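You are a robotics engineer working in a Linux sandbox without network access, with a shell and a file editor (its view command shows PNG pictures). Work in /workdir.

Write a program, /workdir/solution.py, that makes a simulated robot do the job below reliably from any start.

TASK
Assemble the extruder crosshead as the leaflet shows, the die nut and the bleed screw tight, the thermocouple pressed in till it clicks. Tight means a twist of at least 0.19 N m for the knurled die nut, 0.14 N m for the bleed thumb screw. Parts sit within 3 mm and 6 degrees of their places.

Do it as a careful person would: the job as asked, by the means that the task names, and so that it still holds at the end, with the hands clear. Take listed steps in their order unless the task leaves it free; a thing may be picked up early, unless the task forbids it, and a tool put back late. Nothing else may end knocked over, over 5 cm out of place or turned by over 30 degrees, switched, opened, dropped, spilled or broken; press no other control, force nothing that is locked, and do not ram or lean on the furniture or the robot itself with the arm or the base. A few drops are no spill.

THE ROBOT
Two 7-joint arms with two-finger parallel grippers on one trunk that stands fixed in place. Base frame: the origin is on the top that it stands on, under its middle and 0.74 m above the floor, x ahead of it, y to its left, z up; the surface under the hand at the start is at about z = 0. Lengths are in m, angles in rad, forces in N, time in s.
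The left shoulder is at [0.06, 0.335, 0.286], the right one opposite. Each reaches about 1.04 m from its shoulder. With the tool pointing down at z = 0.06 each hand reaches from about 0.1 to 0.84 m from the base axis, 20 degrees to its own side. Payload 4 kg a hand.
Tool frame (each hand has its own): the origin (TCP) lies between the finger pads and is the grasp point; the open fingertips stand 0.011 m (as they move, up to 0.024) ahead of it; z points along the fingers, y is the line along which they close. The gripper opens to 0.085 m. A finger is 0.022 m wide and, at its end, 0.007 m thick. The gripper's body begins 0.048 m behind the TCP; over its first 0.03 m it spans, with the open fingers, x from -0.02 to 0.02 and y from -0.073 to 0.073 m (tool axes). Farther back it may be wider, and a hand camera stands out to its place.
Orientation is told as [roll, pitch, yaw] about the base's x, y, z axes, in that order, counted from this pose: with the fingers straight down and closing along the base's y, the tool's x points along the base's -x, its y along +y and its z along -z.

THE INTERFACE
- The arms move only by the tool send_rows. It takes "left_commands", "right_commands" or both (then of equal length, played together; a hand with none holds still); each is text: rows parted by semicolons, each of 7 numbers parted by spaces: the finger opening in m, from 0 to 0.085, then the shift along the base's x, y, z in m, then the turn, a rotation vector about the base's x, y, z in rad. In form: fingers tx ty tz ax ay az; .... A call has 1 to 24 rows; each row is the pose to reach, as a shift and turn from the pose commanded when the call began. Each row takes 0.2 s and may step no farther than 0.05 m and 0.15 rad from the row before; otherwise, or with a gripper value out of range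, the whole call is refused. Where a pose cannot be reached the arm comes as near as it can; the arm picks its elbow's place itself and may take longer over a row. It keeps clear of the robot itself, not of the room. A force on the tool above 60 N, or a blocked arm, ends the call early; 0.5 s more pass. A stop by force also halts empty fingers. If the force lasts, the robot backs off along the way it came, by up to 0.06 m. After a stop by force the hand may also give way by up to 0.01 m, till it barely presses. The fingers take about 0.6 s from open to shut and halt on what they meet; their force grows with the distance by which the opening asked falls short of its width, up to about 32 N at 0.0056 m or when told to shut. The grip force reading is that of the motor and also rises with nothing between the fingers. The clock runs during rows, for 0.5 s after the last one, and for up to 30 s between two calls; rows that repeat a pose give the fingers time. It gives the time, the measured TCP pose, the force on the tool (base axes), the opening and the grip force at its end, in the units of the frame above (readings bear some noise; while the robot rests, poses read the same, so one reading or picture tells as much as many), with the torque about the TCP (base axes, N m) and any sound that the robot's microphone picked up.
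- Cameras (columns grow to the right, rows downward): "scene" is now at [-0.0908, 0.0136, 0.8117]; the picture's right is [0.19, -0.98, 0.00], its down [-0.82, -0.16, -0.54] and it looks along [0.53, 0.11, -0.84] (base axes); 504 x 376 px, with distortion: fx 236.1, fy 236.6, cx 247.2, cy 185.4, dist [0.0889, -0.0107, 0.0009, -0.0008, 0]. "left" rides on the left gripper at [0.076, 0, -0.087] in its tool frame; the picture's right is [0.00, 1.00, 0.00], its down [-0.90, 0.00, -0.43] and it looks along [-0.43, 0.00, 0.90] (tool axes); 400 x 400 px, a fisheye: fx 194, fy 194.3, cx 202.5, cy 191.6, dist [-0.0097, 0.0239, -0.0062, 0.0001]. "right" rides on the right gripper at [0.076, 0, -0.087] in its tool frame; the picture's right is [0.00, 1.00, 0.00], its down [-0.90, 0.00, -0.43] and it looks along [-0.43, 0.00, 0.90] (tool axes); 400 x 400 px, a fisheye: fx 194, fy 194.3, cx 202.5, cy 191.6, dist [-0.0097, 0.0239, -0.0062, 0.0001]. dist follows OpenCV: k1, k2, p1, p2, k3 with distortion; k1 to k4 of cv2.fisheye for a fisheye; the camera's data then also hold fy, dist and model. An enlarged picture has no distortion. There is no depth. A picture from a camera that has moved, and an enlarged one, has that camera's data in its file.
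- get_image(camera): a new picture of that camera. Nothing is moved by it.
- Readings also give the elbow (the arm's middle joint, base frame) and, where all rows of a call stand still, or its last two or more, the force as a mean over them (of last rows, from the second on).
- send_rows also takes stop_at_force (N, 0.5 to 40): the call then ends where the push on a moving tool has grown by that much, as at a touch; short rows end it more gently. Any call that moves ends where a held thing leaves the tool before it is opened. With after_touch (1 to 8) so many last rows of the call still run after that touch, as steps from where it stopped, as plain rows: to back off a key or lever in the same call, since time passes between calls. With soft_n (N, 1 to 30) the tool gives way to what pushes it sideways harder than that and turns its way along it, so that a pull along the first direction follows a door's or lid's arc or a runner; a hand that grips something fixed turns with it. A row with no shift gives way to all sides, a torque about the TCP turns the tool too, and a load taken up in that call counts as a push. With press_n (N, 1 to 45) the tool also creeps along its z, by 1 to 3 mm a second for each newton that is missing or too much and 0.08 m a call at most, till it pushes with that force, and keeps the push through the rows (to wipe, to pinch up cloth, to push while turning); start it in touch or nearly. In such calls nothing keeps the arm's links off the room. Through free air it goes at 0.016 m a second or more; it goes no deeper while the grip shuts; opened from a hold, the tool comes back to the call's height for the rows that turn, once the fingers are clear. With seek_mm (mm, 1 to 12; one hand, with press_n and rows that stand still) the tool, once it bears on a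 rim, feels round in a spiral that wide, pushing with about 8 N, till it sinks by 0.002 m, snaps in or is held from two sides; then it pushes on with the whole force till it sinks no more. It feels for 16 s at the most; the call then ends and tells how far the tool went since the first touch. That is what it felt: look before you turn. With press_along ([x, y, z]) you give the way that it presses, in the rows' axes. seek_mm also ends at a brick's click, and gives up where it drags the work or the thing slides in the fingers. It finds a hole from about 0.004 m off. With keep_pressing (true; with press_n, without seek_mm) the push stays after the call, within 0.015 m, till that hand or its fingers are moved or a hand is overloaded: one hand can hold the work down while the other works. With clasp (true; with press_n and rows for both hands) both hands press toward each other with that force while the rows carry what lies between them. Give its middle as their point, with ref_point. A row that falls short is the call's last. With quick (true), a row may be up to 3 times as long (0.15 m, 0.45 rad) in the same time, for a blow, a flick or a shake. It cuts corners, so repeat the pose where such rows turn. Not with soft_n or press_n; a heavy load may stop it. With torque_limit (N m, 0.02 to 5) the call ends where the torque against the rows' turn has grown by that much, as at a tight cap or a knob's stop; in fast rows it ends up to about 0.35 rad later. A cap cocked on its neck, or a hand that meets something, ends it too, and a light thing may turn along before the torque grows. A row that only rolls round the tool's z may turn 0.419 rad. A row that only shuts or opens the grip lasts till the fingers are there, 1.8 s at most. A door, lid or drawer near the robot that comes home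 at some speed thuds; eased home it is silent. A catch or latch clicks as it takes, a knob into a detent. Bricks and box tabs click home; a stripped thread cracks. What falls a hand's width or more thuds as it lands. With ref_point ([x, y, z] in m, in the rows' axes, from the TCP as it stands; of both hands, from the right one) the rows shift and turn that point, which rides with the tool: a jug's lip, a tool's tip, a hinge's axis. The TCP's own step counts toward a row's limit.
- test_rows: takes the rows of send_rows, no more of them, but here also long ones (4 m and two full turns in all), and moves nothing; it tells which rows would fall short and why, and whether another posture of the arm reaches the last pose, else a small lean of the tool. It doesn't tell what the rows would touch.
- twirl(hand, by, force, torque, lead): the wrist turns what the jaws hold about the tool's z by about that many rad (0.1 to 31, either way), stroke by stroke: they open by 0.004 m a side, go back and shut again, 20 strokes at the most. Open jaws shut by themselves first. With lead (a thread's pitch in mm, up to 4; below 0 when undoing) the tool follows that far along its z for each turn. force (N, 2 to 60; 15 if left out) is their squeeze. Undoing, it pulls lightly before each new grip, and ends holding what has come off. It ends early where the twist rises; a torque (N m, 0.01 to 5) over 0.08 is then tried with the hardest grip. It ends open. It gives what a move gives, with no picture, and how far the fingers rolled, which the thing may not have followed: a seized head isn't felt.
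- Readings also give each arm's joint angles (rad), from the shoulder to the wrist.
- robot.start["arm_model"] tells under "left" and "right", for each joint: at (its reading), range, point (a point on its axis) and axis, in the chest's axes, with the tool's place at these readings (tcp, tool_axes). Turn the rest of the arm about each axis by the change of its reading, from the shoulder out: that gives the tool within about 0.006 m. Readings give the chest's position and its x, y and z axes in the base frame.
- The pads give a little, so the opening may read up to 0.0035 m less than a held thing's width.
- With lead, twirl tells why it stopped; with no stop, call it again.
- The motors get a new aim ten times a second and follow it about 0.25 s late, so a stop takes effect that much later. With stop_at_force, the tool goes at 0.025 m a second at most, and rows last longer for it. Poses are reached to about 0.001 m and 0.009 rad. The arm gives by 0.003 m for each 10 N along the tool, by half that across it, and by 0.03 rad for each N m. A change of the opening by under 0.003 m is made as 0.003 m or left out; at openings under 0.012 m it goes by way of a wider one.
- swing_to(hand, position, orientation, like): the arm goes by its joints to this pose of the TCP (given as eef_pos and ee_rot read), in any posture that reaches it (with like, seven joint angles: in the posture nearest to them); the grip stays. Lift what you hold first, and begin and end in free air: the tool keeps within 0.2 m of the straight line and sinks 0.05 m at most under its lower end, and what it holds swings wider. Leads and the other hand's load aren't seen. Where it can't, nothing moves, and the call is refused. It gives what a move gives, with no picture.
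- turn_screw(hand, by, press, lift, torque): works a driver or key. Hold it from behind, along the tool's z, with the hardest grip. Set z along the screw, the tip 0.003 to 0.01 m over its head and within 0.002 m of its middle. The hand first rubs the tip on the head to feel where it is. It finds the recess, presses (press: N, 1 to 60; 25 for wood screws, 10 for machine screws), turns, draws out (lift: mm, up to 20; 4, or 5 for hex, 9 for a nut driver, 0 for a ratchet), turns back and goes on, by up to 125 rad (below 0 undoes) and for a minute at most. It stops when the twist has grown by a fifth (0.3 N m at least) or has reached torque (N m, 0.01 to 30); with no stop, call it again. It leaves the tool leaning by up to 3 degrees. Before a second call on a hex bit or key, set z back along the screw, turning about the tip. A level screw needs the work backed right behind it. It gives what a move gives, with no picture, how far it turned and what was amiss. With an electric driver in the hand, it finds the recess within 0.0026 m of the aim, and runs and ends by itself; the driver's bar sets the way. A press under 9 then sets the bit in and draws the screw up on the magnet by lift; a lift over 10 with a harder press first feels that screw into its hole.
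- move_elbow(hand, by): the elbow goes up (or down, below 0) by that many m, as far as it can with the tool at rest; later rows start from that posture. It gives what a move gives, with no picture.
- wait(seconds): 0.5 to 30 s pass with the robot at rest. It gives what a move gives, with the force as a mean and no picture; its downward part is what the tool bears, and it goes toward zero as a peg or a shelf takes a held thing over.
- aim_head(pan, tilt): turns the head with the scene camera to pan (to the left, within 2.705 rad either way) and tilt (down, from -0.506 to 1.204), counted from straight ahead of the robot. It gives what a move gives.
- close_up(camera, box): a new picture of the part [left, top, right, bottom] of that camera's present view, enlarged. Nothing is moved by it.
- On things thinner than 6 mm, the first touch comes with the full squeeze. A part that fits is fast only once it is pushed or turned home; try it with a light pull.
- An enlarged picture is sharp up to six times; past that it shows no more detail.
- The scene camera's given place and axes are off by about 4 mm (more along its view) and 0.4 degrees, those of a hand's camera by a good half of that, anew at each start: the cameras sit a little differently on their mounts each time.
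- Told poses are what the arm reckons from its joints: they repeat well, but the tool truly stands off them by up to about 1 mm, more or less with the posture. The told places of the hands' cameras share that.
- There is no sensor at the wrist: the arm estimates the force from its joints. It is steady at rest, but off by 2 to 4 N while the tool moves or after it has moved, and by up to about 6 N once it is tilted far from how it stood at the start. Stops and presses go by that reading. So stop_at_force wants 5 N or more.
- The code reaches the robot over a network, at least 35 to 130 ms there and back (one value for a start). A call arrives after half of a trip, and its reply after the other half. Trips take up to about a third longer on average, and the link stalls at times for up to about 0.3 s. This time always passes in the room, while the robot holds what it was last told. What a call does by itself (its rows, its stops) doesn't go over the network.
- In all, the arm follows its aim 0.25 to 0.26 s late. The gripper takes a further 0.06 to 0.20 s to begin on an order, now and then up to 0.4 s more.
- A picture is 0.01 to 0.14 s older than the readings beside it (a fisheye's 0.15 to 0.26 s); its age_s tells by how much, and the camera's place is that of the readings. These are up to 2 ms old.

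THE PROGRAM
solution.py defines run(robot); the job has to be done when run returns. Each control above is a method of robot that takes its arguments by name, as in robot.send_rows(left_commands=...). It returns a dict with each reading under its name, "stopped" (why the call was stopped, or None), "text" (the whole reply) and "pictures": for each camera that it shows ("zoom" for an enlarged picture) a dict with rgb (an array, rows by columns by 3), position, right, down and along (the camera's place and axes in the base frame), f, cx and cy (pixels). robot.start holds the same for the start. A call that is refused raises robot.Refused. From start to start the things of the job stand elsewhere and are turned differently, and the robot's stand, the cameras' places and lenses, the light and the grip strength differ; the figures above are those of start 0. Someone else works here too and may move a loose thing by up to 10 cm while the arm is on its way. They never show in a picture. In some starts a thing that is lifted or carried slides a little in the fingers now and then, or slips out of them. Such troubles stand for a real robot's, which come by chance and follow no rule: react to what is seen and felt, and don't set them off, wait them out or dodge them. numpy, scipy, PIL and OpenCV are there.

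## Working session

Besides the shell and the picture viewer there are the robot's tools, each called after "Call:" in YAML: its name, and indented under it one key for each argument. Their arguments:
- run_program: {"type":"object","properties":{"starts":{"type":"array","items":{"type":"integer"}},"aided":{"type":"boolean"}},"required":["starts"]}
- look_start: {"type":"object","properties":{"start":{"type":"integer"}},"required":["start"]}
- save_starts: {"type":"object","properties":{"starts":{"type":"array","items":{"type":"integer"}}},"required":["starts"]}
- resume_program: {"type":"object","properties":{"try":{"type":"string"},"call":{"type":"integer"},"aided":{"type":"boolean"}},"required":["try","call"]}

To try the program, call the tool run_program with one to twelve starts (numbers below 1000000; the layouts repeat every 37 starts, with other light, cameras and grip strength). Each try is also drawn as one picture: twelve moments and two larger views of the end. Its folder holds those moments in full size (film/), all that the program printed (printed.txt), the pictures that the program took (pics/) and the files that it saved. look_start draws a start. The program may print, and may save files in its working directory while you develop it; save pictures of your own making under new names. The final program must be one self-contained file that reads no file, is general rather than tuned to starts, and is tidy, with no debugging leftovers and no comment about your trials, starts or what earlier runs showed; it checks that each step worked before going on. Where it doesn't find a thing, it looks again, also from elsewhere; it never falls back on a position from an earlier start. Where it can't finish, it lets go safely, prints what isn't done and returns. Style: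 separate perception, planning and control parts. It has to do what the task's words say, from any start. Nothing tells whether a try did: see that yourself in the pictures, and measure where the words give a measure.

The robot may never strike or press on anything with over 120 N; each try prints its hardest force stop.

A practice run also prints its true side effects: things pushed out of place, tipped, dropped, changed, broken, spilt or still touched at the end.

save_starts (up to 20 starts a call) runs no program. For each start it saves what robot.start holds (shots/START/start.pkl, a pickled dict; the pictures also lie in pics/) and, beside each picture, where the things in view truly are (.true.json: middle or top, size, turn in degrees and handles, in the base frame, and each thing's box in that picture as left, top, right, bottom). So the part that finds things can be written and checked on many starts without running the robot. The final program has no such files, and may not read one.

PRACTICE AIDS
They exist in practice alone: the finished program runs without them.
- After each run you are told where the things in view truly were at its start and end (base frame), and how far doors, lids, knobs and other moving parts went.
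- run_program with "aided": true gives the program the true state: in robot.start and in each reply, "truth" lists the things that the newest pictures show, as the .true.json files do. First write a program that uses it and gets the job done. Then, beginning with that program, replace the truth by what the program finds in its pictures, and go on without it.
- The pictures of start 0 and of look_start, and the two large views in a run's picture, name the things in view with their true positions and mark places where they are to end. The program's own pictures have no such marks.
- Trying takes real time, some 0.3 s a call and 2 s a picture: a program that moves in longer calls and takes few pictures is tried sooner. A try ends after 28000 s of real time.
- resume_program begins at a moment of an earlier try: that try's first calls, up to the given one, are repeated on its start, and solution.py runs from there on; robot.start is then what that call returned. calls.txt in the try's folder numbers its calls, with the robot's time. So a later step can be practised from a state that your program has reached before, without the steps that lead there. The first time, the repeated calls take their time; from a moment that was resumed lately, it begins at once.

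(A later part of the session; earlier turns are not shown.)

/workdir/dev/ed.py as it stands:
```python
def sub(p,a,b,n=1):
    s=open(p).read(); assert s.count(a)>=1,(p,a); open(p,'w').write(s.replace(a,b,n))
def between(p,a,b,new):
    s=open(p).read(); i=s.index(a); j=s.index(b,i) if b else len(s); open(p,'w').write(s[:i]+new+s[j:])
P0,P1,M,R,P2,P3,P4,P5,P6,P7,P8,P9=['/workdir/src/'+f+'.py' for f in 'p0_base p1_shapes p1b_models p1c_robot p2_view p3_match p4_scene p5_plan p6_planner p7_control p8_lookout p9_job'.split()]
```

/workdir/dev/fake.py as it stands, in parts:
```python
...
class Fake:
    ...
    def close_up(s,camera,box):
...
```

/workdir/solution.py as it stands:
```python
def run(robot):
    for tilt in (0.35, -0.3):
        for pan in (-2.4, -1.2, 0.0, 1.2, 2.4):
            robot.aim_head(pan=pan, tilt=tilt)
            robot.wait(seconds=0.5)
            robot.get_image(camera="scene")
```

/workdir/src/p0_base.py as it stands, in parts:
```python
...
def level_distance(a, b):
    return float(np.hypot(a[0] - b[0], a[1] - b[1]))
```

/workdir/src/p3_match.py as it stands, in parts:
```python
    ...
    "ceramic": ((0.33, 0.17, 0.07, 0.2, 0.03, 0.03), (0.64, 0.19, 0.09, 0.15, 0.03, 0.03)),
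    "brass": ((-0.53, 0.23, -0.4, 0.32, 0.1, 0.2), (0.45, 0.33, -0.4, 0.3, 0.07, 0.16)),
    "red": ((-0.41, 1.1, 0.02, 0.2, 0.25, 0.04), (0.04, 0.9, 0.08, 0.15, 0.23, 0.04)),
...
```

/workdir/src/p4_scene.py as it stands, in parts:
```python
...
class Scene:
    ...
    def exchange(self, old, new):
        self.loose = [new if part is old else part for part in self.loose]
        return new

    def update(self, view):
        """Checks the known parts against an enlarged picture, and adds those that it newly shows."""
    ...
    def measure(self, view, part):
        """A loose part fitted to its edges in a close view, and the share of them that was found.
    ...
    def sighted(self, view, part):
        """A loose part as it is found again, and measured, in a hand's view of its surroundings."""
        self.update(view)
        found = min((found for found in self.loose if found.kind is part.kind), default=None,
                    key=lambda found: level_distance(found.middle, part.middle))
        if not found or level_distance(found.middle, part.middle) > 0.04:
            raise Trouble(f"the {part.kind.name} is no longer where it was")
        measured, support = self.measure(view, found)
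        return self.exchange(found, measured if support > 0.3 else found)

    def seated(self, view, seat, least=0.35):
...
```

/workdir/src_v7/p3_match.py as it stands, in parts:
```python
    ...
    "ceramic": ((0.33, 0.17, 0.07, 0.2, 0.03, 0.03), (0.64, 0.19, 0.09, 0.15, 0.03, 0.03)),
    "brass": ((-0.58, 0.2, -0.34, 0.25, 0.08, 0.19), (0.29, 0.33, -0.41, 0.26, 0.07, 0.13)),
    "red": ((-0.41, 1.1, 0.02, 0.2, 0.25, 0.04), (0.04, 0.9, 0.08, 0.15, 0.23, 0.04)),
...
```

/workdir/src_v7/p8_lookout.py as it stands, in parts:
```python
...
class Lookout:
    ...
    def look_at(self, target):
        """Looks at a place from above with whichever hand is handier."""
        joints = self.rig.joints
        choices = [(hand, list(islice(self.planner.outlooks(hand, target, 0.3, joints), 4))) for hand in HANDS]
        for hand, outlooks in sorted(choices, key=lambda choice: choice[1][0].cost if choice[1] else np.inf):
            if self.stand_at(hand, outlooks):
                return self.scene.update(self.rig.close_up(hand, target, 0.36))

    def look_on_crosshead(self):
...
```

```bash
cd /workdir/dev; export OMP_NUM_THREADS=1 OPENBLAS_NUM_THREADS=1; python3 - <<'E'
from ed import *
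sub(P3,'''"brass": ((-0.53, 0.23, -0.4, 0.32, 0.1, 0.2), (0.45, 0.33, -0.4, 0.3, 0.07, 0.16)),''','''"brass": ((-0.58, 0.2, -0.34, 0.25, 0.08, 0.19), (0.29, 0.33, -0.41, 0.26, 0.07, 0.13)),''')
sub(P4,'''        measured, support = self.measure(view, found)
        return self.exchange(found, measured if support > 0.3 else found)
''','''        return self.sharpened(view, found)

    def sharpened(self, view, part):
        """A loose part, which from now on counts as lying where its edges show it, if they do."""
        measured, support = self.measure(view, part)
        return self.exchange(part, measured if support > 0.3 else part)
''')
sub(P8,'''        """Looks at a place from above with whichever hand is handier."""
        joints = self.rig.joints
''','''        """Looks at a place from above with whichever hand is handier, and measures what lies right there."""
        joints, scene = self.rig.joints, self.scene
''')
sub(P8,'''                return self.scene.update(self.rig.close_up(hand, target, 0.36))
''','''                view = self.rig.close_up(hand, target, 0.36)
                scene.update(view)
                for part in [part for part in scene.loose if level_distance(part.middle, target) < 0.02]:
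                    scene.sharpened(view, part)
                return
''')
E
grep -n "109[0-9]\.\|1095\| 49[0-9] " ../runs/016_start27/calls.txt | head -12 | cut -c1-150; head -3 ../runs/016_start27/calls.txt | cut -c1-150; cat fake.py | head -50
```

```text
489:489 1091.3 s send_rows
490:490 1093.5 s send_rows
491:491 1093.6 s close_up
492:492 1095.7 s swing_to
493:493 1097.6 s swing_to
494:494 1099.0 s send_rows
495:495 1099.0 s close_up
1 4.8 s swing_to
2 7.6 s swing_to
3 10.3 s swing_to
"""kinematic stand-in for smoke tests: start pictures of a shot, crude renderings"""
from train import *
class Refused(Exception): pass
class Fake:
    Refused=Refused
    def __init__(s,n):
        s.start,T=shot(n); S=s.start; s.arms={h:Arm(S['arm_model'][h],np.array(S['chest position'])) for h in HANDS}
        s.q={h:np.array(S[h+'_joint angles']) for h in HANDS}; s.w={h:.085 for h in HANDS}; s.t=0; s.held=None
        X=pickle.load(open('/workdir/dev/bench0.pkl','rb'))[n][0]
        s.bodies=[Body(CROSSHEAD,X),Body(RACK,X@RACK_PLACE),trueleaf(T),Body(WALL,X)]+[truepart(t) for t in T if t['name']!='leaflet']
    def reply(s,**k):
        r={**dict(time_s=s.t,stopped=None,text='',pictures={}),**k}
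        if s.held: s.held[1].pose=s.arms[s.held[0]].tool_pose(s.q[s.held[0]])@s.held[2]
        for h in HANDS:
            P=s.arms[h].tool_pose(s.q[h]); r.update({h+'_eef_pos':P[:3,3],h+'_ee_rot':Rotation.from_matrix(P[:3,:3]@FINGERS_DOWN).as_euler('xyz'),h+'_width':s.w[h],h+'_wrist_force':[0,0,0],h+'_joint angles':s.q[h]})
        return r
    def swing_to(s,hand,like,**k): s.t+=.7+3.2*np.abs(like-s.q[hand]).max(); s.q[hand]=np.array(like); return s.reply()
    def send_rows(s,left_commands=None,right_commands=None,**k):
        h='left' if left_commands else 'right'; rows=np.array([r.split() for r in (left_commands or right_commands).split(';')],float); P=s.arms[h].tool_pose(s.q[h])
        if k.get('stop_at_force') and s.held and rows[-1,3]<-.005 and (rows[-1]!=rows[-2]).any(): rows[-1,3]+=.006-(.008*(s.held[1].kind in (SCREW,NUT))*-1 if 0 else 0)
        for r in rows: s.q[h]=s.arms[h].follow(s.q[h],frame(P[:3,3]+r[1:4],Rotation.from_rotvec(r[4:]).as_matrix()@P[:3,:3]))[0][0]
        P=s.arms[h].tool_pose(s.q[h])
        if r[0]>0: s.w[h]=r[0]; s.held=None if s.held and s.held[0]==h else s.held
        elif not s.held and s.w[h]>0 and not k:
            s.w[h]=0
            for b in s.bodies[4:]:
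                L=local(P,b.skin(.001)); m=(abs(L[:,0])<.011)&(L[:,2]<.022)&(L[:,2]>-.015)&(abs(L[:,1])<.04)
                if m.any(): s.w[h]=np.ptp(L[m,1]); s.held=(h,b,inverse(P)@b.pose)
        s.t+=.5+.2*len(rows); return s.reply(text='heard: snap' if k.get('press_n',0)>15 else '')
    def twirl(s,**k): s.w[k['hand']]=.07; return s.reply(stopped='the twist',**{'fingers rolled':0.})
    def wait(s,seconds): return s.reply()
    def aim_head(s,pan,tilt): return s.reply()
    def get_image(s,camera): r=s.reply(); r['pictures']={camera:s.start['pictures'][camera]}; return r
    def close_up(s,camera,box):
        p=s.start['pictures'][camera]; v=View(p); P=v.told if camera=='scene' else s.arms[camera].tool_pose(s.q[camera])@HAND_CAMERA; z=v.size[0]/(box[2]-box[0])
        pic=dict(rgb=p['rgb'],position=P[:3,3],right=P[:3,0],down=P[:3,1],along=P[:3,2],f=p['f']*z,cx=(p['cx']-box[0])*z,cy=(p['cy']-box[1])*z); v=View(pic)
        px=np.stack(np.meshgrid(*map(np.arange,v.size)),-1); rays=unit(np.dstack([(px-v.centre)/v.focal,np.ones(px.shape[:2])])@P[:3,:3].T)
        D=np.full(px.shape[:2],9.); t=np.zeros(px.shape[:2]+(3,))
        for b in s.bodies:
            d,L=looks_of(b,v.eye,rays)
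            for l in np.unique(L[L>=0]): t[(L==l)&(d<D)]=TINTS[MATERIALS[l//2]][l%2][:3]
            D=np.minimum(D,d)
        t+=(4.7,-.15,-.19); g=t[...,0]-(t[...,1]+t[...,2])/3
        pic['rgb']=np.uint8(np.clip(np.exp(np.dstack([g+t[...,1],g,g+t[...,2]]))-10,0,255)); r=s.reply(); r['pictures']={'zoom':pic}; return r
REPLAY=1; log=print
exec(open('/workdir/dev/logx.py').read())
if __name__=='__main__':
    os.chdir('/tmp'); run(Fake(int(sys.argv[1])))
```

```bash
cd /workdir; ls; cat dev/build.sh; dev/build.sh logx.py; wc solution.py; awk 'length>120' src/*.py
```

```text
__pycache__
dev
pics
runs
shots
solution.py
src
src_v1
src_v2
src_v3
src_v4
src_v5
src_v6
src_v7
start0
#!/bin/bash
# build.sh [dev files...] : solution.py = src + dev files
cd /workdir; cat src/p*.py > solution.py; for f in "$@"; do cat dev/$f >> solution.py; done; python3 -m py_compile solution.py && wc -l solution.py
2676 solution.py
  2676  16606 139042 solution.py
```

```bash
cd /workdir; cp -r src src_v8; cd dev; export OMP_NUM_THREADS=1 OPENBLAS_NUM_THREADS=1; (time python3 fake.py 9) 2>&1 | tail -40
```

```text
  #369 483.6 send_rows l  [ 362.1 -205.   160.9] w66.0 F [0 0 0] q [ 1.05  0.84 -0.    1.03 -0.    1.27 -0.79]
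  #370 485.1 send_rows l  [ 362.1 -205.   105.9] w66.0 F [0 0 0] q [ 1.05  0.9  -0.    1.11 -0.    1.14 -0.79]
  #371 close_up {'camera': 'left', 'box': [136, 124, 269, 256]}
    measure 0.3s nut[ 362 -205   31] t0 q2.35 [-0.1  0.   0.1]/[-0. -0. -0.] sup 0.86
  #372 486.2 send_rows l {'stop_at_force': 10} [ 361.9 -204.9   60.9] w66.0 F [0 0 0] q [ 1.05  0.95  0.    1.15 -0.    1.04 -0.79]
  #373 487.1 send_rows l  [ 361.9 -204.9   60.9] w54.0 F [0 0 0] q [ 1.05  0.95  0.    1.15 -0.    1.04 -0.79]
  #374 489.2 send_rows l  [ 361.9 -204.9  160.9] w54.0 F [0 0 0] q [ 1.05  0.84  0.    1.03 -0.    1.26 -0.79]
  #375 close_up {'camera': 'left', 'box': [100, 103, 305, 309]}
  #376 490.9 swing_to l  [ 251.7 -157.4  219. ] w54.0 F [0 0 0] q [0. 0. 0. 0. 0. 0. 0.]
  #377 492.2 send_rows l  [ 251.7 -157.4  219. ] w54.0 F [0 0 0] q [ 1.19  0.58  0.    1.35 -0.    1.21 -0.67]
  #378 close_up {'camera': 'left', 'box': [100, 104, 305, 309]}
  #379 493.3 send_rows l {'stop_at_force': 8} [ 251.8 -157.4  196.1] w54.0 F [0 0 0] q [ 1.19  0.6   0.    1.39 -0.    1.15 -0.67]
  #380 close_up {'camera': 'left', 'box': [100, 104, 305, 309]}
  #381 494.6 send_rows l {'stop_at_force': 8} [ 251.8 -157.3  130.1] w54.0 F [0 0 0] q [ 1.19  0.67 -0.    1.49 -0.    0.98 -0.67]
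    lower 1.8s die nut aside 0.0,0.0 [0. 0. 0.]
  #382 495.5 send_rows l  [ 251.8 -157.3  130.1] w62.0 F [0 0 0] q [ 1.19  0.67 -0.    1.49 -0.    0.98 -0.67]
  #383 497.6 send_rows l  [ 251.8 -157.3  219. ] w62.0 F [0 0 0] q [ 1.19  0.58  0.    1.35 -0.    1.21 -0.67]
  #384 close_up {'camera': 'left', 'box': [133, 108, 272, 246]}
  #385 499.1 swing_to l  [ 252.  -157.5  224.2] w62.0 F [0 0 0] q [0. 0. 0. 0. 0. 0. 0.]
  #386 500.4 send_rows l  [ 252.  -157.5  224.2] w66.0 F [0 0 0] q [ 1.19  0.57  0.    1.34 -0.    1.23 -0.41]
  #387 501.9 send_rows l  [ 251.9 -157.4  156.2] w66.0 F [0 0 0] q [ 1.19  0.64  0.    1.45 -0.    1.05 -0.41]
  #388 close_up {'camera': 'left', 'box': [108, 111, 298, 301]}
  #389 505.0 send_rows l  [ 251.7 -157.3  156. ] w66.0 F [0 0 0] q [ 1.43  0.66  0.41  1.47 -0.28  1.07 -1.76]
  #390 505.7 send_rows l {'stop_at_force': 10} [ 251.7 -157.3  134. ] w66.0 F [0 0 0] q [ 1.43  0.69  0.4   1.49 -0.29  1.02 -1.75]
  #391 505.7 twirl l {'by': 3.141592653589793, 'force': 15, 'torque': 0.3, 'lead': 2} [ 251.7 -157.3  134. ] w70.0 F [0 0 0] q [ 1.43  0.69  0.4   1.49 -0.29  1.02 -1.75]
  #392 509.2 send_rows l  [ 251.7 -157.3  156. ] w70.0 F [0 0 0] q [ 1.19  0.64  0.    1.45 -0.    1.05 -0.41]
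  #393 close_up {'camera': 'left', 'box': [107, 111, 298, 301]}
  #394 512.3 send_rows l  [ 251.7 -157.3  156. ] w70.0 F [0 0 0] q [ 1.43  0.66  0.41  1.47 -0.28  1.07 -1.76]
  #395 513.0 send_rows l {'stop_at_force': 10} [ 251.7 -157.3  134. ] w70.0 F [0 0 0] q [ 1.43  0.69  0.4   1.49 -0.29  1.02 -1.75]
  #396 513.0 twirl l {'by': 3.141592653589793, 'force': 15, 'torque': 0.3, 'lead': 2} [ 251.7 -157.3  134. ] w70.0 F [0 0 0] q [ 1.43  0.69  0.4   1.49 -0.29  1.02 -1.75]
  #397 516.5 send_rows l  [ 251.7 -157.3  156. ] w70.0 F [0 0 0] q [ 1.19  0.64  0.    1.45 -0.    1.05 -0.41]
  #398 close_up {'camera': 'left', 'box': [107, 111, 298, 301]}
  #399 518.4 send_rows l  [ 251.8 -157.3  224.2] w70.0 F [0 0 0] q [ 1.19  0.57  0.    1.34 -0.    1.23 -0.41]
  #400 522.2 swing_to l  [512.4 214.7 444.6] w70.0 F [0 0 0] q [0. 0. 0. 0. 0. 0. 0.]
  #401 525.9 swing_to l  [309.6 538.6 609.6] w70.0 F [0 0 0] q [0. 0. 0. 0. 0. 0. 0.]
cpu 120s mem 243MB

real	2m0.045s
user	1m55.732s
sys	0m4.160s
```

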